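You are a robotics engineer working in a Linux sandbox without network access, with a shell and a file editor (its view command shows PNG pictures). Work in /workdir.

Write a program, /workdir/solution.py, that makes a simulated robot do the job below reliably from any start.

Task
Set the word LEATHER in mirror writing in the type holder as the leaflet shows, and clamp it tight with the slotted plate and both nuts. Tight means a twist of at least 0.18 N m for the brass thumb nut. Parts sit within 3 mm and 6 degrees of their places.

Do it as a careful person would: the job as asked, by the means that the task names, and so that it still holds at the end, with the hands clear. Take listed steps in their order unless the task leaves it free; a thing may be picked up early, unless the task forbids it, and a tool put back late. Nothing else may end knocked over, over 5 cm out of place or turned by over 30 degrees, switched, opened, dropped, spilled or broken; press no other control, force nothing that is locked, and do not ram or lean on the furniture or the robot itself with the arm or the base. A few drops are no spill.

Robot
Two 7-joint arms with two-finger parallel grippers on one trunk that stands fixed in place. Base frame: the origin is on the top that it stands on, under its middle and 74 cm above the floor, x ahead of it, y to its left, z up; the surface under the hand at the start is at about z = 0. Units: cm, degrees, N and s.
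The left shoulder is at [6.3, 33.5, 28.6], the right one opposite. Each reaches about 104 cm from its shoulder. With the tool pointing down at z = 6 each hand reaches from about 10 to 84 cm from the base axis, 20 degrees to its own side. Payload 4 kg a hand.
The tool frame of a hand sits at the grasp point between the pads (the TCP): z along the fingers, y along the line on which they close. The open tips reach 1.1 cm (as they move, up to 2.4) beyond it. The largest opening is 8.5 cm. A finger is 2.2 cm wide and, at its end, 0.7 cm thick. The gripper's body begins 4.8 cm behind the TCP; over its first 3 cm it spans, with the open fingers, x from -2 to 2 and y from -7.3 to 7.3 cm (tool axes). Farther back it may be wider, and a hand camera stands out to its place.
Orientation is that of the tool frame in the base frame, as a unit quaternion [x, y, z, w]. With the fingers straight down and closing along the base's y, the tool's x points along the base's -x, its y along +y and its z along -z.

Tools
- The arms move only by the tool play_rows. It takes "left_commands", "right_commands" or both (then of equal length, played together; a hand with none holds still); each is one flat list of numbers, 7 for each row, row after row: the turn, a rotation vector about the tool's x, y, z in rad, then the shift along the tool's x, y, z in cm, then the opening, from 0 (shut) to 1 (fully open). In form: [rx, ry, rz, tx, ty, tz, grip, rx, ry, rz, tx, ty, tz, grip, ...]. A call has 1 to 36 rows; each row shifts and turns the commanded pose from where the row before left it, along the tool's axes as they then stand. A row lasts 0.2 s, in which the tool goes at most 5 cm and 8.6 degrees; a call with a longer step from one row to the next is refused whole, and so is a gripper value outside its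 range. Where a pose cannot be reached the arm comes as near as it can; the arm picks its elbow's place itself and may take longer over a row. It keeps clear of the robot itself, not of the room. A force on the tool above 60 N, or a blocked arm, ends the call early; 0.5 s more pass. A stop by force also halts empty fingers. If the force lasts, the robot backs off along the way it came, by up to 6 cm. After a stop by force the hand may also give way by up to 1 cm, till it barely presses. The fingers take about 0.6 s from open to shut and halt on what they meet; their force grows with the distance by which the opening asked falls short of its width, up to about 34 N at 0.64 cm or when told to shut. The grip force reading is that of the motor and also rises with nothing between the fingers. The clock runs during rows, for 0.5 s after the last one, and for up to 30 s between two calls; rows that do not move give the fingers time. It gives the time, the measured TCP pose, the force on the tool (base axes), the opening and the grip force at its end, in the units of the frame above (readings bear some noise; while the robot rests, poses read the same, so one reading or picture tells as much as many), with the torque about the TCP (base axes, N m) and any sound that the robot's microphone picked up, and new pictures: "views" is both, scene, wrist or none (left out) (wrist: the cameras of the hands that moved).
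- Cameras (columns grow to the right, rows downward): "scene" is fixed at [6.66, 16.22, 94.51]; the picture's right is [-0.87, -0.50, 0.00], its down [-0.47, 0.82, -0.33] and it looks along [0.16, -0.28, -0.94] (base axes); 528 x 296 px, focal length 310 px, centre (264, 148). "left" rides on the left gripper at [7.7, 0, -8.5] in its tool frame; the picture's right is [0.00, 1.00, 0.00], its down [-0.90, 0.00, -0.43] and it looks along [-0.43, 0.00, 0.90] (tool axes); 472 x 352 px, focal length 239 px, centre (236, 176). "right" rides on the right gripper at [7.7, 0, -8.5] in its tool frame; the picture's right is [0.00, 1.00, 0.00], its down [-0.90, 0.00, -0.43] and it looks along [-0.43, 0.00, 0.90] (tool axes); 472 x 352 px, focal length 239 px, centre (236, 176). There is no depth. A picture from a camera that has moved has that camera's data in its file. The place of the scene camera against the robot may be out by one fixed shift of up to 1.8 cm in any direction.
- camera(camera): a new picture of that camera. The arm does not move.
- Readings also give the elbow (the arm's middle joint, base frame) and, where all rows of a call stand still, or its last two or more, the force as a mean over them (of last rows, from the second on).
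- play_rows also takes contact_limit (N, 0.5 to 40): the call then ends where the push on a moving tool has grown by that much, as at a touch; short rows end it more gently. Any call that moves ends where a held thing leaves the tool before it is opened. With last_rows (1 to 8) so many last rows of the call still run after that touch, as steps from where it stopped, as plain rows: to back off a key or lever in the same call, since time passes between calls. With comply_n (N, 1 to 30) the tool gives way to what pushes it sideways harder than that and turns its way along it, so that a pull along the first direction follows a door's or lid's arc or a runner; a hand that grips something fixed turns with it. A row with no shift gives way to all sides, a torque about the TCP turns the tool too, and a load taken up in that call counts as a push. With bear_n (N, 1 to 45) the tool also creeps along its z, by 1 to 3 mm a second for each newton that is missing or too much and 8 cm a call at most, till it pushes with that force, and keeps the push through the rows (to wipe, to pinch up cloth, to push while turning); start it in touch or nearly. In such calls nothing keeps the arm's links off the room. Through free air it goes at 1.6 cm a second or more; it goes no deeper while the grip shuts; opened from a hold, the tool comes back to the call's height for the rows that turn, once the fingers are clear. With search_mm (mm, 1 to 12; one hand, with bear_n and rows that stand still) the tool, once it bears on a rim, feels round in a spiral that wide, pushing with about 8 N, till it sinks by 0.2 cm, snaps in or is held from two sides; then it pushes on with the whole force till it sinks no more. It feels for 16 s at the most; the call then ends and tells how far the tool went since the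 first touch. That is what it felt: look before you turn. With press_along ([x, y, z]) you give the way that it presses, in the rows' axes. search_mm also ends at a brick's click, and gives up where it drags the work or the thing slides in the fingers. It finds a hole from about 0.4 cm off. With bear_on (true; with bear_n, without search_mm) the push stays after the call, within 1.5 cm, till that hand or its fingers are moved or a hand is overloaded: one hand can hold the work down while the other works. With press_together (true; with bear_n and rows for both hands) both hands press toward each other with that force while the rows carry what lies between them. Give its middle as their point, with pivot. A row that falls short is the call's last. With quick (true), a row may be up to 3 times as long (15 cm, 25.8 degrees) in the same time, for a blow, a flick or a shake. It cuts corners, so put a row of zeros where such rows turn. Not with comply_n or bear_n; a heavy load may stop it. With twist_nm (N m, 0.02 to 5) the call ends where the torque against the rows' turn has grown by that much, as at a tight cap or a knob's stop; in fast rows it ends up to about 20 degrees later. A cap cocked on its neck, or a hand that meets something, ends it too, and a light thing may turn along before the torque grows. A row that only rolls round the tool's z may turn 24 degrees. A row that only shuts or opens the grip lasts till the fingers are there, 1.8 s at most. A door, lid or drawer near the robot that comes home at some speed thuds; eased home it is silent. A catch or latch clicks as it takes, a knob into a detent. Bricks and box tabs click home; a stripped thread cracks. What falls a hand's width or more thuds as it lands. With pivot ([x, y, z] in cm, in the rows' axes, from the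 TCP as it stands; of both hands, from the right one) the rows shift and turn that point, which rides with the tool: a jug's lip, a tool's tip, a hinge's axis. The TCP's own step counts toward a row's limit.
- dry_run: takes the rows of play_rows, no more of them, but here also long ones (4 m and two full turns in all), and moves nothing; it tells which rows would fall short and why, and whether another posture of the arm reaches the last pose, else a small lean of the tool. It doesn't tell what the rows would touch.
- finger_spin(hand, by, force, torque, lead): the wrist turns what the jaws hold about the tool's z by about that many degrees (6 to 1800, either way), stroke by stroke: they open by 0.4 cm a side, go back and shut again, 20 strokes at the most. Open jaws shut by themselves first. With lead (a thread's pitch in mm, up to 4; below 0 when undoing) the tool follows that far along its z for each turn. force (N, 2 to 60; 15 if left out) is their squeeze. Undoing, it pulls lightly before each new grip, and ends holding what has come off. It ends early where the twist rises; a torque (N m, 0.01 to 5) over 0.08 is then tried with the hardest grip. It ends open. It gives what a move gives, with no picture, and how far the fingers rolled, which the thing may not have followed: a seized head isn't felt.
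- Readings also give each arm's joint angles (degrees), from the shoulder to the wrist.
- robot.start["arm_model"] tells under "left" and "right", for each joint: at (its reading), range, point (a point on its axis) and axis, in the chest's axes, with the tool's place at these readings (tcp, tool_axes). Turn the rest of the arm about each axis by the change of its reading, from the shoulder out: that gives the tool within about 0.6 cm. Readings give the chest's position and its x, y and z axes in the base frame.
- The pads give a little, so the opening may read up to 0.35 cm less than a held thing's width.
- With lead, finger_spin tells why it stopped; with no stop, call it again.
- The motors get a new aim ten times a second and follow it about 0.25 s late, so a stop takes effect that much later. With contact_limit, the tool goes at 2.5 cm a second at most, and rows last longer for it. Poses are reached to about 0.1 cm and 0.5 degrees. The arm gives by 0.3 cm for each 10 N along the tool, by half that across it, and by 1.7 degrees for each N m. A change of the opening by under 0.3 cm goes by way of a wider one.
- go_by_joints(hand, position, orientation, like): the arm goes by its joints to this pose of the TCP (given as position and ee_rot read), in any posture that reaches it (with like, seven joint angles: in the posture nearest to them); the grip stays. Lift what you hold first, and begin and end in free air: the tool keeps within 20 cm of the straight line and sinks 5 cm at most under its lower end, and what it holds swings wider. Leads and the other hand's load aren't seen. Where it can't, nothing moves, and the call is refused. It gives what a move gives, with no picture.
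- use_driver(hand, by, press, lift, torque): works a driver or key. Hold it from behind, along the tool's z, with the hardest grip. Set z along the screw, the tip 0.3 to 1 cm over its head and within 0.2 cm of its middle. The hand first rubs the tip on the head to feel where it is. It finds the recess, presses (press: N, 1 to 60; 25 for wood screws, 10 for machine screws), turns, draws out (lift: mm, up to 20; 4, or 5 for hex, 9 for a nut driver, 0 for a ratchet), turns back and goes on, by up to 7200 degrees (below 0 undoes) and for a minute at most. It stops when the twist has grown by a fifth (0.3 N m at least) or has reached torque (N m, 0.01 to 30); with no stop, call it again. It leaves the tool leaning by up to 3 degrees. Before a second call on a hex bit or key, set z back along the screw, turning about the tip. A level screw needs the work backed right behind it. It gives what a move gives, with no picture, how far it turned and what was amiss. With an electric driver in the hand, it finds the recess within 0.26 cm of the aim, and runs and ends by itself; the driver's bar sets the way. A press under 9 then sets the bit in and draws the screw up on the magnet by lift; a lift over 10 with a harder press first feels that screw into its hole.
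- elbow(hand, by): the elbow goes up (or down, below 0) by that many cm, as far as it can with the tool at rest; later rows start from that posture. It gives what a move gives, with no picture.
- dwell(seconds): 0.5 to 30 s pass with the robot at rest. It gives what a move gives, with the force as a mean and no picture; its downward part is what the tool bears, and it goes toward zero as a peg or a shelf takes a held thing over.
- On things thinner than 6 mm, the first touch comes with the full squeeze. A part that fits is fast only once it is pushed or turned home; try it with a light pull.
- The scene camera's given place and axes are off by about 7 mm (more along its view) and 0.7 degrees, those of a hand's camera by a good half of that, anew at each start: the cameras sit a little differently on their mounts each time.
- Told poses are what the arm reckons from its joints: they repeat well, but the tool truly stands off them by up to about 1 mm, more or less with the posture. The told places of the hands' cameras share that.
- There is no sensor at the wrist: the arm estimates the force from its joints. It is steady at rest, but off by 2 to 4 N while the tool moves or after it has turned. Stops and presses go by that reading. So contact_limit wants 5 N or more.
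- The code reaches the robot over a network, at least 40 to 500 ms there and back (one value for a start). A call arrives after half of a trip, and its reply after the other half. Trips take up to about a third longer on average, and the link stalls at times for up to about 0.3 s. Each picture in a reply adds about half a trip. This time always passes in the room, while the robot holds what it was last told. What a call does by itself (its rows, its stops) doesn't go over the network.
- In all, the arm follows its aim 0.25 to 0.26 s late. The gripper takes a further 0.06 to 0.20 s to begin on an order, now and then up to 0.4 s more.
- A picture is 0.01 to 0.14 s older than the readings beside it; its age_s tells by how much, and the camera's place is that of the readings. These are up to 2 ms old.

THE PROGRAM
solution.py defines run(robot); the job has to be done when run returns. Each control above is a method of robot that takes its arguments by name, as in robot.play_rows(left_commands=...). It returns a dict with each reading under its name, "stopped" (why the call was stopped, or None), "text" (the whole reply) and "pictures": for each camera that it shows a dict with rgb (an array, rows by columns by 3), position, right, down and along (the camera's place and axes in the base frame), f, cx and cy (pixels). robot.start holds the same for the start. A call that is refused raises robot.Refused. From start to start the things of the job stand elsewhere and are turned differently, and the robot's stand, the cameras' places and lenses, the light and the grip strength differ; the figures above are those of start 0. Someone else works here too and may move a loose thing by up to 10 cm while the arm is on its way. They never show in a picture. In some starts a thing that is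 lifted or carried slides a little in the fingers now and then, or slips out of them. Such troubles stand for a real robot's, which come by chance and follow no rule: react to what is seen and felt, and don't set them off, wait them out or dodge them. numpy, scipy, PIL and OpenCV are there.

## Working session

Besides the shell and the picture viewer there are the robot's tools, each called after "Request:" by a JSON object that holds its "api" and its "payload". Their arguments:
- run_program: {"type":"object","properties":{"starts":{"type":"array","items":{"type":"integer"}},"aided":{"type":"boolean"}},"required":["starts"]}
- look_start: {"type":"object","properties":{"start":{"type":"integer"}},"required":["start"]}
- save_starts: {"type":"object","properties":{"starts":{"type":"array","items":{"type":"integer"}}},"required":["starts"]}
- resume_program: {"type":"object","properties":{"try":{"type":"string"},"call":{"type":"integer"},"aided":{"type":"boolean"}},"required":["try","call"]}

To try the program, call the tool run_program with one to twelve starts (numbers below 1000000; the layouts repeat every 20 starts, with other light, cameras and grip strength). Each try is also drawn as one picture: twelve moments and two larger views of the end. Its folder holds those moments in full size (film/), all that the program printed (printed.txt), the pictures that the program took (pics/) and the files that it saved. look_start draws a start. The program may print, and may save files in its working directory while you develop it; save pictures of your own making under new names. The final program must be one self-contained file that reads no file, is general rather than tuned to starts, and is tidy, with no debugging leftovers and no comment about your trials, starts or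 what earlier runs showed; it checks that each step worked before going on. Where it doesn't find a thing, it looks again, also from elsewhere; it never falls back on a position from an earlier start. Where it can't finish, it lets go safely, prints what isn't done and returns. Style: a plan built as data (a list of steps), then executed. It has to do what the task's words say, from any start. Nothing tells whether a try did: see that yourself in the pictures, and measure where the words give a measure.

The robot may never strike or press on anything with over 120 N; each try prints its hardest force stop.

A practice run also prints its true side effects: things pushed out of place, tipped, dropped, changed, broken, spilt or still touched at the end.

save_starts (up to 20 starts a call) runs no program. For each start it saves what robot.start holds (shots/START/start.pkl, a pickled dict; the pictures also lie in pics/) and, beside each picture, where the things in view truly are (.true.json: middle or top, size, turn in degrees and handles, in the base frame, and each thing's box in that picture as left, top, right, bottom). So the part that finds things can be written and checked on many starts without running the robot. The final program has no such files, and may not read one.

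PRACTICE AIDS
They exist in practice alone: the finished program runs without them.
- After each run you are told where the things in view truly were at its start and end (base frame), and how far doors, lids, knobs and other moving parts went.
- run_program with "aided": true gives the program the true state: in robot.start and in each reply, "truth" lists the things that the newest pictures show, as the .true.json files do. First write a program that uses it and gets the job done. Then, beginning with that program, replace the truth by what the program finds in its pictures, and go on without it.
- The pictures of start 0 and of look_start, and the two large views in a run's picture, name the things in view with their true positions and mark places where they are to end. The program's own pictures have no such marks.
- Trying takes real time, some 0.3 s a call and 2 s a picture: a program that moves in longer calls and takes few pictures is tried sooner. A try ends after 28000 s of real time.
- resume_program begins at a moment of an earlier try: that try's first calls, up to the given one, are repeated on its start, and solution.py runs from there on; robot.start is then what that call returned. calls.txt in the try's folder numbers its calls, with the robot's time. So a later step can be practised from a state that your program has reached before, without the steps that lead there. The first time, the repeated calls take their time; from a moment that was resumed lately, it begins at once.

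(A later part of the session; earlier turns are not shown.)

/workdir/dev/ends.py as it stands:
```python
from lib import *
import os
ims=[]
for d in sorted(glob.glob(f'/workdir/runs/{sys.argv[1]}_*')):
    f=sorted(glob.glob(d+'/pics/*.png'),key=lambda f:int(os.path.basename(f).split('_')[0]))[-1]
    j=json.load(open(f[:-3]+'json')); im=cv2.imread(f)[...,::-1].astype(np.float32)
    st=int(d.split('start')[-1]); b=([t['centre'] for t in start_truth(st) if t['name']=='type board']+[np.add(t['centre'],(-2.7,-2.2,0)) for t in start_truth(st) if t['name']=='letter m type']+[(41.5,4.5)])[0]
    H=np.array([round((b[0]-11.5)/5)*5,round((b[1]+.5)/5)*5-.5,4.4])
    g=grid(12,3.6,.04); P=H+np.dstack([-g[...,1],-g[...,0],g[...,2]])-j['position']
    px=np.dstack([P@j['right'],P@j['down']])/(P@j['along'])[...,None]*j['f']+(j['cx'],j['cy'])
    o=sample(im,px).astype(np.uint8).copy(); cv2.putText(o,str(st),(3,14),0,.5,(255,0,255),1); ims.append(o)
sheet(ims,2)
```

Request:
{"api": "run_program", "payload": {"starts": [320,321,322,325,326,329,335,336,323,324,327,328], "aided": false}}

```text
start 320: the program ran to its end; ended at 1317 s after 542 calls; force stops 0; side effects: none; picture: runs/028_start320/film.png
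truly, at the start (base frame, cm): letter l type middle [22.9, -25.7, 1.4], turned -76.0 degrees; letter e type middle [39.0, -25.7, 1.4], turned -81.0 degrees; letter a type middle [29.2, -11.5, 1.4], turned -95.0 degrees; letter t type middle [39.8, 21.6, 1.4], turned 116.0 degrees; letter h type middle [37.2, -16.1, 1.4], turned -32.0 degrees; letter e type middle [21.9, -11.6, 1.4], turned 95.0 degrees; letter r type middle [17.7, -22.2, 1.4], turned -138.0 degrees; slotted plate middle [25.0, 21.5, 1.7], turned 10.0 degrees; brass thumb nut middle [17.3, -15.9, 0.6], turned 64.0 degrees; brass thumb nut middle [18.4, -0.1, 0.6], turned 171.0 degrees; letter v type middle [33.8, 0.1, 2.0], turned -90.0 degrees; letter m type middle [39.2, 6.7, 2.0], turned -90.0 degrees; type board middle [36.5, 4.5, 0.5], turned -90.0 degrees; leaflet middle [54.8, 10.1, 13.3], turned -87.0 degrees; plate rest middle [25.0, 21.5, 0.7], turned -80.0 degrees
truly, at the end (base frame, cm): letter l type middle [25.0, 0.0, 3.0], turned -90.0 degrees; letter e type middle [25.0, 7.2, 3.0], turned -90.0 degrees; letter a type middle [25.0, 2.7, 3.0], turned -90.0 degrees; letter t type middle [25.0, 4.3, 3.0], turned -90.0 degrees; letter h type middle [25.0, 5.8, 3.0], turned 90.0 degrees; letter e type middle [25.0, 1.2, 3.0], turned -90.0 degrees; letter r type middle [25.0, 8.9, 3.0], turned -90.0 degrees; slotted plate middle [25.0, 4.5, 2.5], turned 90.0 degrees; brass thumb nut middle [25.0, 13.1, 3.3], turned -150.0 degrees; brass thumb nut middle [25.0, -4.1, 3.3], turned 137.0 degrees
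Trying to set the H type: the H slipped out of the fingers
Trying to set the H type: the H slipped out of the fingers
Trying to set the H type: the H slipped out of the fingers
Trying to set the H type: the E slipped out of the fingers
LEATHER is set and clamped.

start 321: the program ran to its end; ended at 1212 s after 471 calls; force stops 0; side effects: none; picture: runs/028_start321/film.png
truly, at the start (base frame, cm): letter l type middle [41.0, -15.9, 1.4], turned -82.0 degrees; letter e type middle [34.3, -12.5, 1.4], turned -105.0 degrees; letter a type middle [44.1, -19.8, 1.4], turned -39.0 degrees; letter t type middle [43.0, 18.4, 1.4], turned -54.0 degrees; letter h type middle [23.6, 18.8, 1.4], turned -2.0 degrees; letter e type middle [29.6, -12.0, 1.4], turned 1.0 degrees; letter r type middle [24.3, -6.8, 1.4], turned 86.0 degrees; slotted plate middle [37.0, 23.5, 1.7], turned 0.0 degrees; brass thumb nut middle [21.3, -25.3, 0.6], turned 107.0 degrees; brass thumb nut middle [17.9, 0.3, 0.6], turned -142.0 degrees; leaflet middle [62.2, 9.7, 13.3], turned -88.0 degrees; letter m type middle [44.2, 6.7, 2.0], turned -90.0 degrees; type board middle [41.5, 4.5, 0.5], turned -90.0 degrees; letter v type middle [38.8, 0.1, 2.0], turned -90.0 degrees; plate rest middle [37.0, 23.5, 0.7], turned -90.0 degrees
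truly, at the end (base frame, cm): letter l type middle [30.0, 0.0, 3.0], turned -90.0 degrees; letter e type middle [30.0, 7.2, 3.0], turned -90.0 degrees; letter a type middle [30.0, 2.7, 3.0], turned -90.0 degrees; letter t type middle [30.0, 4.3, 3.0], turned -90.0 degrees; letter h type middle [30.0, 5.8, 3.0], turned 90.0 degrees; letter e type middle [30.0, 1.2, 3.0], turned -90.0 degrees; letter r type middle [30.0, 8.8, 3.0], turned -91.0 degrees; slotted plate middle [30.0, 4.5, 2.5], turned 90.0 degrees; brass thumb nut middle [30.0, 13.1, 3.3], turned -53.0 degrees; brass thumb nut middle [30.0, -4.1, 3.3], turned -172.0 degrees
Trying to set the A type: the A is no longer where it was
LEATHER is set and clamped.

start 322: the program ran to its end; ended at 1376 s after 461 calls; force stops 0; side effects: none; picture: runs/028_start322/film.png
truly, at the start (base frame, cm): letter l type middle [16.6, 7.5, 1.4], turned -111.0 degrees; letter e type middle [38.9, -21.4, 1.4], turned -109.0 degrees; letter a type middle [33.8, -4.6, 1.4], turned -153.0 degrees; letter t type middle [43.6, -15.6, 1.4], turned -136.0 degrees; letter h type middle [36.3, 31.7, 1.4], turned 110.0 degrees; letter e type middle [31.4, -27.2, 1.4], turned 23.0 degrees; letter r type middle [34.0, 11.3, 1.4], turned 142.0 degrees; slotted plate middle [33.6, 22.4, 1.7], turned 0.0 degrees; brass thumb nut middle [30.4, -19.3, 0.6], turned -50.0 degrees; brass thumb nut middle [21.4, -6.5, 0.6], turned 132.0 degrees; leaflet middle [59.4, -1.6, 13.3], turned -92.0 degrees; letter v type middle [38.8, -4.9, 2.0], turned -90.0 degrees; plate rest middle [33.6, 22.4, 0.7], turned -90.0 degrees; white stiffener frame middle [34.0, 38.7, 1.5], turned 0.0 degrees; letter m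 type middle [44.2, 1.7, 2.0], turned -90.0 degrees; type board middle [41.5, -0.5, 0.5], turned -90.0 degrees
truly, at the end (base frame, cm): letter l type middle [30.0, -5.0, 3.0], turned -90.0 degrees; letter e type middle [30.0, -3.8, 3.0], turned -90.0 degrees; letter a type middle [30.0, -2.3, 3.0], turned -90.0 degrees; letter t type middle [30.0, -0.7, 3.0], turned -90.0 degrees; letter h type middle [30.0, 0.8, 3.0], turned -90.0 degrees; letter e type middle [30.0, 2.2, 3.0], turned -90.0 degrees; letter r type middle [29.9, 3.8, 3.0], turned -90.0 degrees; slotted plate middle [29.9, -0.6, 2.5], turned -90.0 degrees; brass thumb nut middle [30.0, 8.1, 3.3], turned 141.0 degrees; brass thumb nut middle [30.0, -9.1, 3.3], turned 20.0 degrees
Trying to set the R type: the fingers did not close on the R
LEATHER is set and clamped.

start 325: the program ran to its end; ended at 1286 s after 441 calls; force stops 0; side effects: none; picture: runs/028_start325/film.png
truly, at the start (base frame, cm): letter l type middle [29.4, -10.9, 1.4], turned 133.0 degrees; letter e type middle [41.1, -13.8, 1.4], turned -118.0 degrees; letter a type middle [30.4, -23.0, 1.4], turned -171.0 degrees; letter t type middle [38.2, 21.0, 1.4], turned -126.0 degrees; letter h type middle [36.8, 12.7, 1.4], turned -16.0 degrees; letter e type middle [35.3, -15.0, 1.4], turned 46.0 degrees; letter r type middle [16.8, -12.2, 1.4], turned -18.0 degrees; slotted plate middle [24.7, 18.6, 1.7], turned 2.0 degrees; brass thumb nut middle [25.3, -19.8, 0.6], turned -44.0 degrees; brass thumb nut middle [30.9, -29.3, 0.6], turned -21.0 degrees; leaflet middle [56.9, -0.2, 13.3], turned -92.0 degrees; letter m type middle [39.2, 1.7, 2.0], turned -90.0 degrees; letter v type middle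 [33.8, -4.9, 2.0], turned -90.0 degrees; type board middle [36.5, -0.5, 0.5], turned -90.0 degrees
truly, at the end (base frame, cm): letter l type middle [25.0, -5.0, 3.0], turned -90.0 degrees; letter e type middle [25.0, 2.2, 3.0], turned -90.0 degrees; letter a type middle [25.0, -2.3, 3.0], turned -90.0 degrees; letter t type middle [25.0, -0.7, 3.0], turned -90.0 degrees; letter h type middle [25.0, 0.8, 3.0], turned -90.0 degrees; letter e type middle [25.0, -3.8, 3.0], turned -90.0 degrees; letter r type middle [25.0, 3.6, 3.0], turned -91.0 degrees; slotted plate middle [25.0, -0.4, 2.5], turned 90.0 degrees; brass thumb nut middle [25.0, -9.1, 3.3], turned -155.0 degrees; brass thumb nut middle [25.0, 8.1, 3.3], turned 165.0 degrees
LEATHER is set and clamped.

start 326: the program ran to its end; ended at 1351 s after 530 calls; force stops 0; side effects: none; picture: runs/028_start326/film.png
truly, at the start (base frame, cm): letter l type middle [19.5, -8.4, 1.4], turned 170.0 degrees; letter e type middle [28.6, -25.1, 1.4], turned 87.0 degrees; letter a type middle [15.7, -1.9, 1.4], turned -151.0 degrees; letter t type middle [24.8, 28.0, 1.4], turned 167.0 degrees; letter h type middle [29.9, 5.6, 1.4], turned -106.0 degrees; letter e type middle [26.5, -18.7, 1.4], turned 166.0 degrees; letter r type middle [37.0, -26.4, 1.4], turned 103.0 degrees; slotted plate middle [21.9, 16.7, 1.7], turned 8.0 degrees; brass thumb nut middle [20.7, -21.2, 0.6], turned -50.0 degrees; brass thumb nut middle [36.4, -16.5, 0.6], turned 17.0 degrees; leaflet middle [54.4, -12.7, 13.3], turned -95.0 degrees; letter m type middle [39.2, 1.7, 2.0], turned -90.0 degrees; type board middle [36.5, -0.5, 0.5], turned -90.0 degrees; letter v type middle [33.8, -4.9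, 2.0], turned -90.0 degrees
truly, at the end (base frame, cm): letter l type middle [25.0, -5.0, 3.0], turned -90.0 degrees; letter e type middle [25.0, 2.2, 3.0], turned -90.0 degrees; letter a type middle [25.0, -2.3, 3.0], turned -90.0 degrees; letter t type middle [25.0, -0.7, 3.0], turned -90.0 degrees; letter h type middle [25.0, 0.8, 3.0], turned 90.0 degrees; letter e type middle [25.0, -3.8, 3.0], turned -90.0 degrees; letter r type middle [25.0, 3.8, 3.0], turned -90.0 degrees; slotted plate middle [25.0, -0.4, 2.5], turned 90.0 degrees; brass thumb nut middle [25.0, 8.1, 3.3], turned 141.0 degrees; brass thumb nut middle [25.0, -9.1, 3.3], turned -123.0 degrees
Trying to set the R type: the R slipped out of the fingers
LEATHER is set and clamped.

start 329: the program ran to its end; ended at 1334 s after 477 calls; force stops 0; side effects: none; picture: runs/028_start329/film.png
truly, at the start (base frame, cm): letter l type middle [19.0, 7.4, 1.4], turned -83.0 degrees; letter e type middle [35.7, 18.2, 1.4], turned -146.0 degrees; letter a type middle [26.1, -15.0, 1.4], turned 77.0 degrees; letter t type middle [25.0, 11.6, 1.4], turned -125.0 degrees; letter h type middle [21.1, -0.9, 1.4], turned 80.0 degrees; letter e type middle [34.0, -20.3, 1.4], turned -90.0 degrees; letter r type middle [41.2, -17.3, 1.4], turned -86.0 degrees; slotted plate middle [27.4, 29.2, 1.7], turned 33.0 degrees; brass thumb nut middle [15.7, 12.9, 0.6], turned 117.0 degrees; brass thumb nut middle [37.0, -12.3, 0.6], turned -80.0 degrees; leaflet middle [60.1, 12.0, 13.3], turned -86.0 degrees; letter m type middle [44.2, 6.7, 2.0], turned -90.0 degrees; type board middle [41.5, 4.5, 0.5], turned -90.0 degrees; letter v type middle [38.8, 0.1, 2.0], turned -90.0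 degrees; plate rest middle [27.4, 29.2, 0.7], turned -57.0 degrees; white stiffener frame middle [34.0, 43.7, 1.5], turned 0.0 degrees
truly, at the end (base frame, cm): letter l type middle [30.0, 0.0, 3.0], turned -90.0 degrees; letter e type middle [30.0, 1.2, 3.0], turned -90.0 degrees; letter a type middle [30.0, 2.7, 3.0], turned -90.0 degrees; letter t type middle [30.0, 4.3, 3.0], turned -90.0 degrees; letter h type middle [30.0, 5.8, 3.0], turned -90.0 degrees; letter e type middle [30.0, 7.3, 3.0], turned -90.0 degrees; letter r type middle [30.0, 8.8, 3.0], turned -90.0 degrees; slotted plate middle [29.9, 4.6, 2.5], turned 90.0 degrees; brass thumb nut middle [30.0, 13.1, 3.3], turned 52.0 degrees; brass thumb nut middle [30.0, -4.1, 3.3], turned -84.0 degrees
Trying to set the A type: the A slipped out of the fingers
Trying to start the right nut: the nut slipped out of the fingers
LEATHER is set and clamped.

start 335: the program ran to its end; ended at 1276 s after 483 calls; force stops 0; side effects: none; picture: runs/028_start335/film.png
truly, at the start (base frame, cm): letter l type middle [22.3, 7.7, 1.4], turned 15.0 degrees; letter e type middle [42.2, 24.3, 1.4], turned -66.0 degrees; letter a type middle [34.2, -25.3, 1.4], turned 29.0 degrees; letter t type middle [34.3, -3.9, 1.4], turned 152.0 degrees; letter h type middle [25.5, -14.7, 1.4], turned 57.0 degrees; letter e type middle [42.6, -19.9, 1.4], turned 153.0 degrees; letter r type middle [38.2, -10.1, 1.4], turned 180.0 degrees; slotted plate middle [28.2, 24.4, 1.7], turned -13.0 degrees; brass thumb nut middle [27.3, -20.3, 0.6], turned -81.0 degrees; brass thumb nut middle [37.8, -19.4, 0.6], turned 25.0 degrees; leaflet middle [60.2, 0.9, 13.3], turned -88.0 degrees;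 letter m type middle [44.2, 6.7, 2.0], turned -90.0 degrees; letter v type middle [38.8, 0.1, 2.0], turned -90.0 degrees; type board middle [41.5, 4.5, 0.5], turned -90.0 degrees; plate rest middle [28.2, 24.4, 0.7], turned -103.0 degrees
truly, at the end (base frame, cm): letter l type middle [30.0, 0.0, 3.0], turned -90.0 degrees; letter e type middle [30.0, 7.2, 3.0], turned -90.0 degrees; letter a type middle [30.0, 2.7, 3.0], turned -90.0 degrees; letter t type middle [30.0, 4.3, 3.0], turned -90.0 degrees; letter h type middle [30.0, 5.8, 3.0], turned 90.0 degrees; letter e type middle [30.0, 1.2, 3.0], turned -90.0 degrees; letter r type middle [30.0, 8.8, 3.0], turned -90.0 degrees; slotted plate middle [29.9, 4.4, 2.5], turned 90.0 degrees; brass thumb nut middle [30.0, 13.1, 3.3], turned 127.0 degrees; brass thumb nut middle [30.0, -4.1, 3.3], turned -43.0 degrees
Trying to start the right nut: the nut slipped out of the fingers
Trying to start the right nut: the nut is no longer where it was
Trying to start the left nut: the nut slipped out of the fingers
LEATHER is set and clamped.

start 336: the program ran to its end; ended at 1234 s after 483 calls; force stops 0; side effects: none; picture: runs/028_start336/film.png
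truly, at the start (base frame, cm): letter l type middle [25.0, -23.7, 1.4], turned -79.0 degrees; letter e type middle [16.3, -0.4, 1.4], turned 168.0 degrees; letter a type middle [24.0, -2.0, 1.4], turned -19.0 degrees; letter t type middle [44.2, -22.8, 1.4], turned 132.0 degrees; letter h type middle [43.2, 29.0, 1.4], turned 67.0 degrees; letter e type middle [35.9, -19.4, 1.4], turned 32.0 degrees; letter r type middle [34.6, -13.3, 1.4], turned 109.0 degrees; slotted plate middle [30.8, 21.0, 1.7], turned -7.0 degrees; brass thumb nut middle [44.5, -11.4, 0.6], turned 127.0 degrees; brass thumb nut middle [27.2, -17.4, 0.6], turned 28.0 degrees; leaflet middle [59.6, 6.2, 13.3], turned -88.0 degrees; letter m type middle [44.2, 6.7, 2.0], turned -90.0 degrees; letter v type middle [38.8, 0.1, 2.0], turned -90.0 degrees; type board middle [41.5, 4.5, 0.5], turned -90.0 degrees; plate rest middle [30.8, 21.0, 0.7], turned -97.0 degrees
truly, at the end (base frame, cm): letter l type middle [30.0, 0.0, 3.0], turned -90.0 degrees; letter e type middle [30.0, 1.2, 3.0], turned -90.0 degrees; letter a type middle [30.0, 2.7, 3.0], turned -90.0 degrees; letter t type middle [30.0, 4.3, 3.0], turned -90.0 degrees; letter h type middle [30.0, 5.8, 3.0], turned -90.0 degrees; letter e type middle [30.0, 7.3, 3.0], turned -90.0 degrees; letter r type middle [30.0, 8.8, 3.0], turned -90.0 degrees; slotted plate middle [30.0, 4.5, 2.5], turned 90.0 degrees; brass thumb nut middle [30.0, -4.1, 3.3], turned 129.0 degrees; brass thumb nut middle [30.0, 13.1, 3.3], turned -158.0 degrees
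Trying to set the L type: the L slipped out of the fingers
Trying to set the T type: the T slipped out of the fingers
Trying to set the R type: the R slipped out of the fingers
LEATHER is set and clamped.

start 323: the program ran to its end; ended at 1294 s after 412 calls; force stops 0; side effects: none; picture: runs/028_start323/film.png
truly, at the start (base frame, cm): letter l type middle [28.3, -13.7, 1.4], turned 95.0 degrees; letter e type middle [23.1, -5.2, 1.4], turned 87.0 degrees; letter a type middle [49.1, -8.6, 1.4], turned -174.0 degrees; letter t type middle [37.1, 18.2, 1.4], turned -108.0 degrees; letter h type middle [48.9, 15.3, 1.4], turned -5.0 degrees; letter e type middle [33.7, 13.5, 1.4], turned -3.0 degrees; letter r type middle [18.0, 4.4, 1.4], turned 15.0 degrees; slotted plate middle [37.2, 25.8, 1.7], turned -16.0 degrees; brass thumb nut middle [30.6, -19.1, 0.6], turned -123.0 degrees; brass thumb nut middle [15.1, -7.3, 0.6], turned 121.0 degrees; letter m type middle [44.2, 6.7, 2.0], turned -90.0 degrees; leaflet middle [61.8, 2.1, 13.3], turned -90.0 degrees; type board middle [41.5, 4.5, 0.5], turned -90.0 degrees; letter v type middle [38.8, 0.1, 2.0], turned -90.0 degrees; plate rest middle [37.2, 25.8, 0.7], turned -106.0 degrees; white stiffener frame middle [34.0, 43.7, 1.5], turned 0.0 degrees
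truly, at the end (base frame, cm): letter l type middle [30.0, 0.0, 3.0], turned -90.0 degrees; letter e type middle [30.0, 1.2, 3.0], turned -90.0 degrees; letter a type middle [30.0, 2.7, 3.0], turned -90.0 degrees; letter t type middle [30.0, 4.3, 3.0], turned -90.0 degrees; letter h type middle [30.0, 5.8, 3.0], turned -90.0 degrees; letter e type middle [30.0, 7.2, 3.0], turned -90.0 degrees; letter r type middle [30.0, 8.8, 3.0], turned -89.0 degrees; slotted plate middle [30.0, 4.5, 2.5], turned -90.0 degrees; brass thumb nut middle [30.0, 13.1, 3.3], turned 70.0 degrees; brass thumb nut middle [30.0, -4.1, 3.3], turned -44.0 degrees
LEATHER is set and clamped.

start 324: the program ran to its end; ended at 1588 s after 658 calls; force stops 0; side effects: none; picture: runs/028_start324/film.png
truly, at the start (base frame, cm): letter e type middle [23.2, -2.3, 1.4], turned 20.0 degrees; letter a type middle [49.3, 2.6, 1.4], turned -163.0 degrees; letter t type middle [33.4, -29.0, 1.4], turned 13.0 degrees; letter h type middle [32.8, -23.1, 1.4], turned -6.0 degrees; letter e type middle [32.9, 8.0, 0.7], turned 16.0 degrees; letter r type middle [33.9, 24.1, 1.4], turned 12.0 degrees; slotted plate middle [36.7, 14.2, 1.7], turned 1.0 degrees; brass thumb nut middle [21.5, -7.9, 0.6], turned 6.0 degrees; brass thumb nut middle [48.2, -20.6, 0.6], turned 145.0 degrees; plate rest middle [36.7, 14.2, 0.7], turned -89.0 degrees; letter m type middle [44.2, -3.3, 2.0], turned -90.0 degrees; letter v type middle [38.8, -9.9, 2.0], turned -90.0 degrees; leaflet middle [62.1, -6.6, 13.3], turned -89.0 degrees; type board middle [41.5, -5.5, 0.5], turned -90.0 degrees; white stiffener frame middle [34.0, 33.7, 1.5], turned 0.0 degrees; zip rest middle [34.0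, 37.0, 0.7], turned -90.0 degrees
truly, at the end (base frame, cm): letter l type middle [30.0, -10.0, 3.0], turned -90.0 degrees; letter e type middle [30.0, -8.8, 3.0], turned -90.0 degrees; letter a type middle [30.0, -7.3, 3.0], turned -90.0 degrees; letter t type middle [30.0, -5.7, 3.0], turned -90.0 degrees; letter h type middle [30.0, -4.2, 3.0], turned 90.0 degrees; letter e type middle [30.0, -2.6, 3.0], turned -90.0 degrees; letter r type middle [30.0, -1.2, 3.0], turned -90.0 degrees; slotted plate middle [30.0, -5.5, 2.5], turned -90.0 degrees; brass thumb nut middle [30.0, -14.1, 3.3], turned -132.0 degrees; brass thumb nut middle [30.0, 3.1, 3.3], turned 53.0 degrees
Trying to set the E type: the E slipped out of the fingers
Trying to set the E type: the E slipped out of the fingers
Trying to set the E type: the E slipped out of the fingers
Trying to set the H type: the H slipped out of the fingers
Trying to start the left nut: the nut slipped out of the fingers
Trying to start the left nut: the nut slipped out of the fingers
LEATHER is set and clamped.

start 327: the program ran to its end; ended at 1293 s after 476 calls; force stops 0; side effects: none; picture: runs/028_start327/film.png
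truly, at the start (base frame, cm): letter l type middle [29.0, -16.5, 1.4], turned -132.0 degrees; letter e type middle [37.3, 30.7, 1.4], turned -138.0 degrees; letter a type middle [12.8, 1.7, 1.4], turned -11.0 degrees; letter t type middle [27.7, -11.8, 1.4], turned -40.0 degrees; letter h type middle [37.4, -11.8, 1.4], turned -54.0 degrees; letter e type middle [38.5, 17.8, 1.4], turned 9.0 degrees; letter r type middle [11.9, 7.4, 1.4], turned 90.0 degrees; slotted plate middle [25.6, 21.3, 1.7], turned -10.0 degrees; brass thumb nut middle [12.8, -12.8, 0.6], turned -8.0 degrees; brass thumb nut middle [3.6, -10.6, 0.6], turned -4.0 degrees; leaflet middle [50.9, 4.5, 13.3], turned -90.0 degrees; letter m type middle [34.2, 6.7, 2.0], turned -90.0 degrees; type board middle [31.5, 4.5, 0.5], turned -90.0 degrees; letter v type middle [28.8, 0.1, 2.0], turned -90.0 degrees; plate rest middle [25.6, 21.3, 0.7], turned -100.0 degrees
truly, at the end (base frame, cm): letter l type middle [20.0, 0.0, 3.0], turned -90.0 degrees; letter e type middle [20.0, 7.2, 3.0], turned -90.0 degrees; letter a type middle [20.0, 2.7, 3.0], turned -90.0 degrees; letter t type middle [20.0, 4.3, 3.0], turned -90.0 degrees; letter h type middle [20.0, 5.8, 3.0], turned -90.0 degrees; letter e type middle [20.0, 1.2, 3.0], turned -90.0 degrees; letter r type middle [20.0, 8.9, 3.0], turned -91.0 degrees; slotted plate middle [20.0, 4.5, 2.5], turned 90.0 degrees; brass thumb nut middle [20.0, -4.1, 3.3], turned -153.0 degrees; brass thumb nut middle [20.0, 13.1, 3.3], turned -48.0 degrees
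Trying to set the H type: the H slipped out of the fingers
LEATHER is set and clamped.

start 328: the program ran to its end; ended at 1384 s after 564 calls; force stops 0; side effects: none; picture: runs/028_start328/film.png
truly, at the start (base frame, cm): letter l type middle [34.2, 6.0, 1.4], turned 101.0 degrees; letter e type middle [25.9, 19.5, 1.4], turned 53.0 degrees; letter a type middle [48.1, -9.6, 1.4], turned -145.0 degrees; letter t type middle [40.3, -23.1, 1.4], turned 36.0 degrees; letter h type middle [18.4, -13.1, 1.4], turned -147.0 degrees; letter e type middle [28.7, -12.9, 1.4], turned -88.0 degrees; letter r type middle [24.5, -15.4, 1.4], turned 100.0 degrees; slotted plate middle [36.5, 24.8, 1.7], turned 3.0 degrees; brass thumb nut middle [46.2, -21.1, 0.6], turned -26.0 degrees; brass thumb nut middle [38.9, -10.3, 0.6], turned -149.0 degrees; leaflet middle [60.9, 4.5, 13.3], turned -90.0 degrees; letter m type middle [44.2, 6.7, 2.0], turned -90.0 degrees; type board middle [41.5, 4.5, 0.5], turned -90.0 degrees; letter v type middle [38.8, 0.1, 2.0], turned -90.0 degrees; plate rest middle [36.5, 24.8, 0.7], turned -87.0 degrees
truly, at the end (base frame, cm): letter l type middle [30.0, 0.0, 3.0], turned -90.0 degrees; letter e type middle [30.0, 7.4, 3.0], turned -90.0 degrees; letter a type middle [30.0, 2.7, 3.0], turned -90.0 degrees; letter t type middle [30.0, 4.3, 3.0], turned -90.0 degrees; letter h type middle [30.0, 5.9, 3.0], turned 90.0 degrees; letter e type middle [30.0, 1.2, 3.0], turned -90.0 degrees; letter r type middle [30.0, 8.8, 3.0], turned -90.0 degrees; slotted plate middle [30.0, 4.5, 2.5], turned -90.0 degrees; brass thumb nut middle [30.0, 13.1, 3.3], turned 171.0 degrees; brass thumb nut middle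 [30.0, -4.1, 3.3], turned -31.0 degrees
Trying to set the A type: the A slipped out of the fingers
Trying to set the T type: the T slipped out of the fingers
Trying to set the T type: the T slipped out of the fingers
Trying to set the T type: the T slipped out of the fingers
Trying to lay on the slotted plate: the plate slipped out of the fingers
LEATHER is set and clamped.
```

```bash
cd /workdir/dev; python ends.py 028; cat spins.py; ls ../runs/028_start324; tail -5 ../runs/028_start324/calls.txt; grep -n "finger_spin" ../runs/028_start324/calls.txt | cut -c1-400; grep -n -B3 -A40 "def tighten" ../solution.py
```

```text
from lib import *
for r in runs(sys.argv[1]):
    out={}
    for i,(n,k,rep) in enumerate(r.calls):
        if n!='finger_spin': continue
        h=k['hand']; p=np.array(rep[h+'_position'])
        yaw=None
        for n2,k2,r2 in r.calls[i+1:]:
            if n2=='finger_spin' and apart(r2[k2['hand']+'_position'],p)<2: break
            T=[t for t in (r2.get('truth') or []) if 'nut' in t['name'] and apart(t['centre'],p)<1] if isinstance(r2,dict) and r2.get('pictures') else []
            if T: yaw=T[0]['yaw']; break
        st=rep['stopped'] or ''
        out.setdefault(round(p[1]/4),[]).append(f"{rep.get('fingers rolled'):.0f}{'R' if 'rose' in st else 'S'+st[-8:-4] if 'slip' in st else st[:10]}:{yaw if yaw is None else round(yaw)}")
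    g=max(rep.get('left_grasp_force',0) for n,k,rep in r.calls if isinstance(rep,dict))
    for v in out.values(): print(r.name,'grip',g,' '.join(v[:14]))
calls.txt
film
film.png
pics
printed.txt
solution.py
654 1579.8 s play_rows
655 1581.6 s go_by_joints
656 1582.4 s play_rows
657 1585.0 s go_by_joints
658 1587.8 s go_by_joints
495:495 964.4 s finger_spin
568:568 1143.8 s finger_spin
581:581 1231.5 s finger_spin
589:589 1302.7 s finger_spin
596:596 1323.8 s finger_spin
603:603 1343.5 s finger_spin
609:609 1414.1 s finger_spin
617:617 1495.5 s finger_spin
624:624 1516.3 s finger_spin
631:631 1535.7 s finger_spin
638:638 1557.0 s finger_spin
1892-    proofread(bench, TYPE_SEATS)
1893-
1894-
1895:def tighten(bench, seat, times):
1896-    """Turn the nut until it has taken the torque so many times, each from a fresh grip."""
1897-    grasp = Grasp(shift(z=tips(2.5) - 0.1) @ DOWN, 2.5, 3.8)
1898-    ways = [(arm, way_in(bench, arm, seat, grasp)) for arm in (bench.arm, bench.idle)]
1899-    arm, goal = next(((arm, goal) for arm, goal in ways if goal is not None), (None, None))
1900-    if arm is None:
1901-        raise Trouble("neither arm reaches the nut")
1902-    bench.use(arm)
1903-    for torque in [TORQUE] * 2 * times + [LESSER_TORQUE] * 4:
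1904-        arm.grip(grasp.opening)
1905-        lower_over(bench, bench.holder @ goal @ grasp.tool)
1906-        if arm.feel(bench.sight_holder([arm.look()]) @ goal @ grasp.tool):
1907-            raise Trouble("the fingers do not get round the nut")
1908-        times -= arm.spin(900, torque)
1909-        arm.rise(3.5)
1910-        if not times:
1911-            return
1912-    raise Trouble("the nut does not take the torque")
1913-
1914-
1915-def check_clamp(bench):
1916-    for seat in NUT_SEATS:
1917-        nut = in_seat(bench, seat, look_at_seat(bench, seat))
1918-        if not nut or nut.pose[2, 3] > HOLDER_HEIGHT + PLATE_HEIGHT + 0.35:
1919-            raise Trouble("a nut is not down on the plate")
1920-
1921-
1922-def withdraw(bench):
1923-    bench.travel(bench.arm.park)
1924-
1925-
1926-PLAN = [
1927-    ("raise both arms", park_arms, ()),
1928-    ("survey the table", survey, ()),
1929-    *[(f"set the {seat.kind} type", set_part, (seat,)) for seat in TYPE_SEATS],
1930-    ("proofread the word", check_word, ()),
1931-    ("lay on the slotted plate", set_part, (PLATE_SEAT,)),
1932-    ("start the right nut", set_part, (NUT_SEATS[0],)),
1933-    ("start the left nut", set_part, (NUT_SEATS[1],)),
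1934-    ("tighten the left nut", tighten, (NUT_SEATS[1], 3)),
1935-    ("tighten the right nut", tighten, (NUT_SEATS[0], 3)),
```

View /workdir/runs/028_start320/film.png

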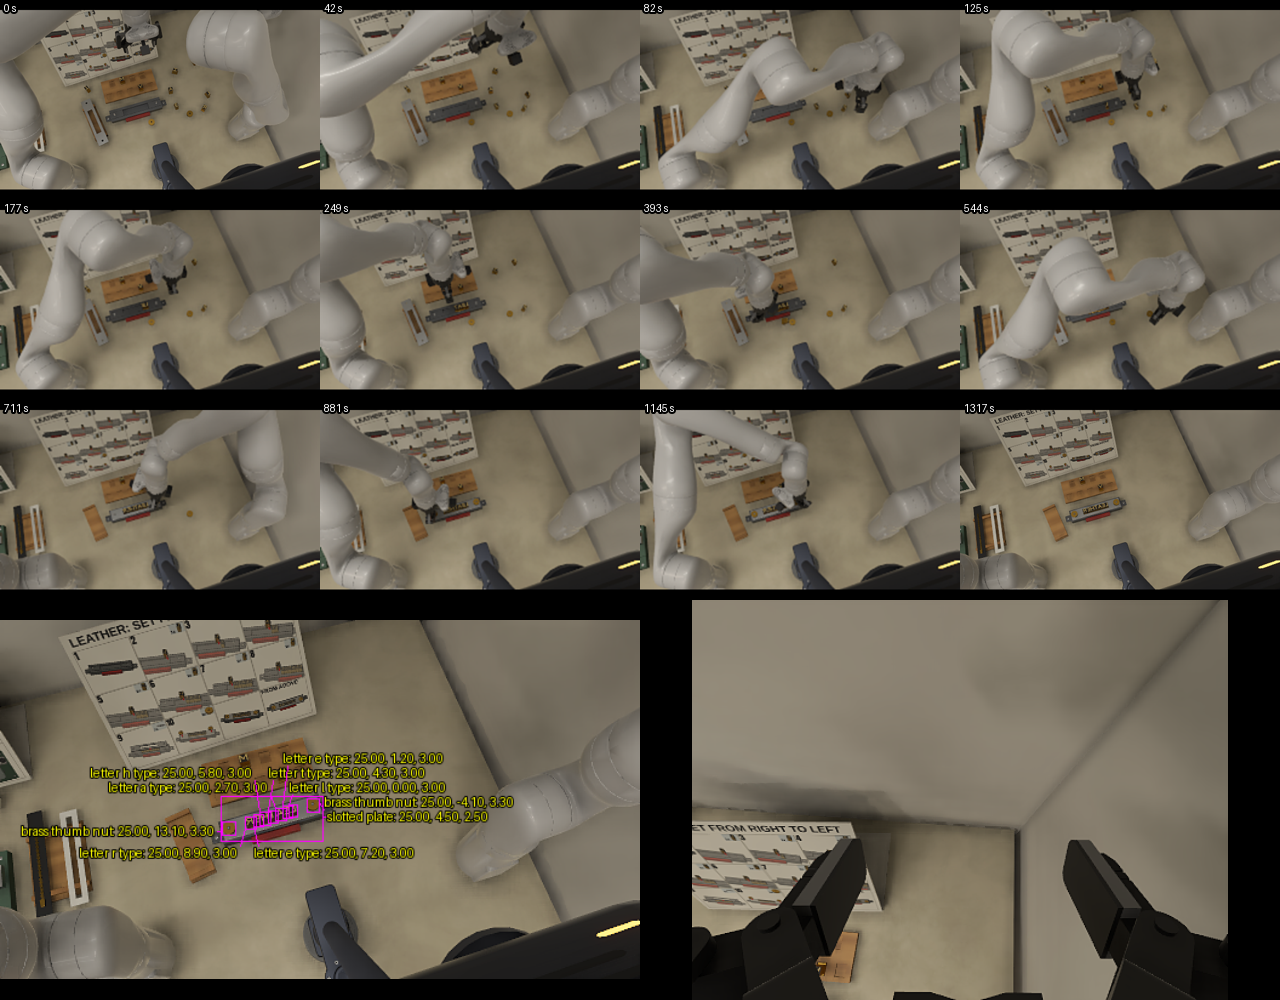

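View /workdir/dev/a.png

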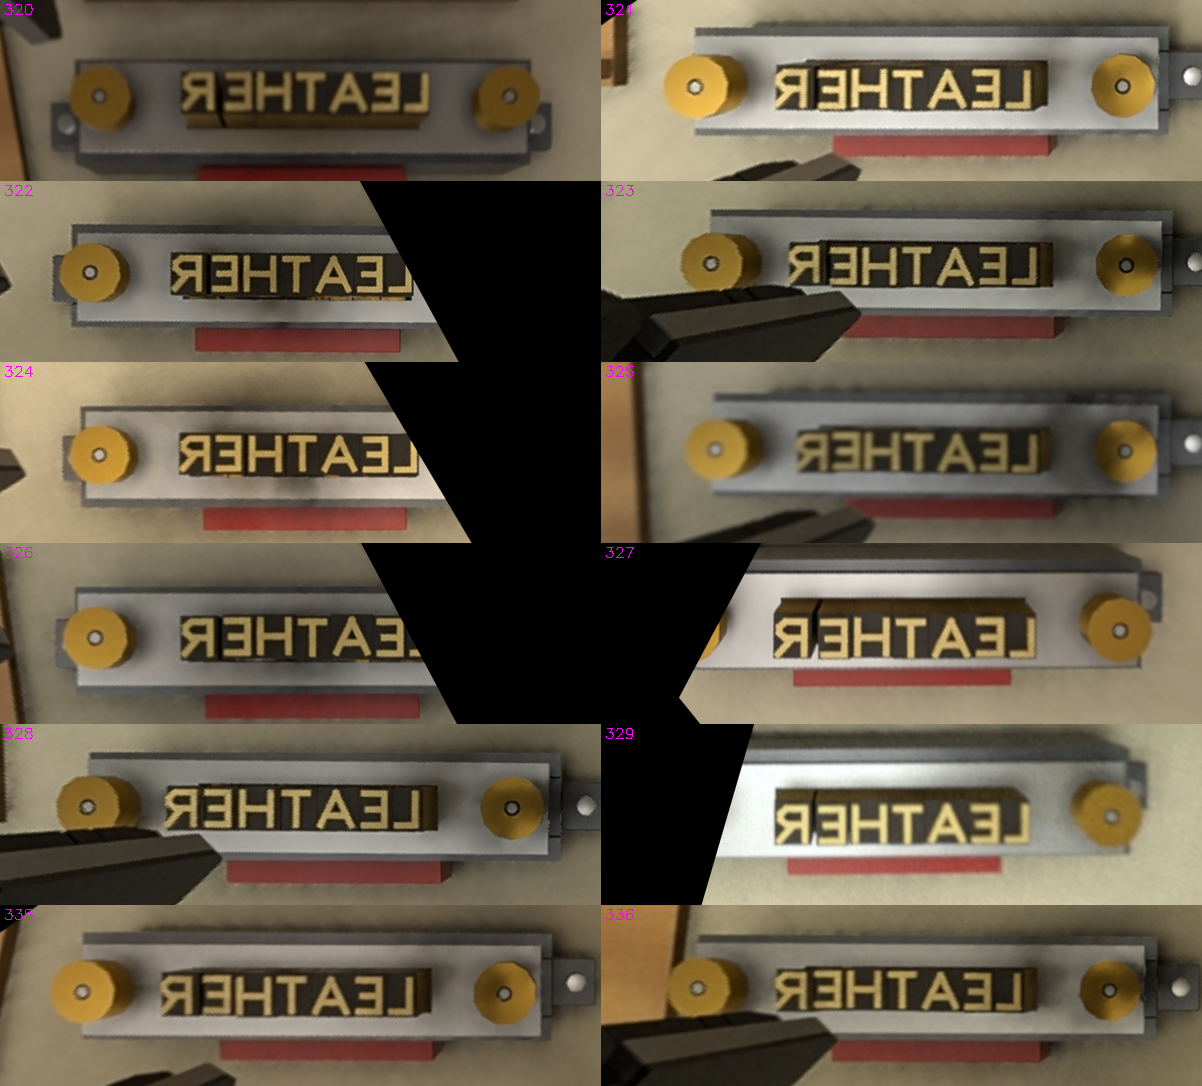

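```bash
cd /workdir; grep -n -E "TORQUE|TYPE_SEATS *=|WORD|WIDTH" solution.py | head -20; grep -n -A22 "def spin" solution.py; cat runs/02[78]_*/printed.txt | sed 's/.*: //' | sort | uniq -c; grep -l slipped runs/02[78]_*/printed.txt | wc -l; for d in runs/02[78]_*; do echo -n "$(basename $d):$(grep -c finger_spin $d/calls.txt) "; done
```

```text
166:WORD = "LEATHER"
197:LEAFLET_WIDTH, LEAFLET_HEIGHT = 42, 31.5
797:    printed = printed[abs(printed - np.median(printed)) < 0.75 * LEAFLET_WIDTH]
798:    ends = np.r_[printed, printed.max() - LEAFLET_WIDTH, printed.min() + LEAFLET_WIDTH]
1445:    widths = np.array([FONT[letter][0] for letter in WORD])
1448:    return [Seat(letter, x, POCKET_FLOOR) for letter, x in zip(WORD, places)]
1451:TYPE_SEATS = type_seats()
1663:TORQUE, LESSER_TORQUE = 0.26, 0.22
1769:        arm.spin(720, TORQUE)
1844:                  and other.kind in (*WORD, NUT) and apart(other.middle, part.middle) < 6]
1903:    for torque in [TORQUE] * 2 * times + [LESSER_TORQUE] * 4:
1986:        print(f"{WORD} is set and clamped.")
975:    def spin(self, by, torque):
976-        """Screw a nut down. Gives whether it took the torque."""
977-        self.load = None
978-        stopped = self.call("finger_spin", hand=self.hand, by=by, force=15, torque=torque, lead=1)
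979-        self.opening = self.width
980-        self.grip(max(self.width, 3.6))
981-        return "rose to the torque" in stopped
982-
983-    def look(self):
984-        self.play([self.aim], views="wrist")
985-        pictures = self.reply["pictures"] or self.robot.camera(camera=self.hand)["pictures"]
986-        view = View(pictures[self.hand], self.camera, self.width)
987-        self.aim = view.tool
988-        return view
989-
990-
991-# ------------------------------------------------------------------------------ the bench
992-
993-# Tool places for looking over the table: x, y, z, the way the camera faces, and its tilt.
994-OVERVIEWS = [
995-    [(35, 10, 38, 270, 0), (36, 0, 38, 180, 0), (30, -10, 38, 90, 0), (28, -10, 38, 10, 15),
996-     (34, 12, 38, 0, 15)],
997-    [(36, 26, 34, 0, 0), (38, -16, 34, 0, 0), (30, 22, 34, 90, 0), (24, 0, 34, 180, 0),
     24 LEATHER is set and clamped.
      2 the A is no longer where it was
      4 the A slipped out of the fingers
      1 the E is no longer where it was
      6 the E slipped out of the fingers
      6 the H slipped out of the fingers
      2 the L slipped out of the fingers
      2 the R is no longer where it was
      3 the R slipped out of the fingers
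      5 the T slipped out of the fingers
      2 the fingers did not close on the R
      2 the nut is no longer where it was
      5 the nut slipped out of the fingers
      2 the plate slipped out of the fingers
12
027_start303:11 027_start304:12 027_start307:12 027_start308:11 027_start310:11 027_start311:11 027_start312:11 027_start313:11 027_start314:11 027_start317:11 027_start318:12 027_start319:11 028_start320:11 028_start321:12 028_start322:11 028_start323:11 028_start324:11 028_start325:12 028_start326:11 028_start327:12 028_start328:11 028_start329:12 028_start335:11 028_start336:11 
```

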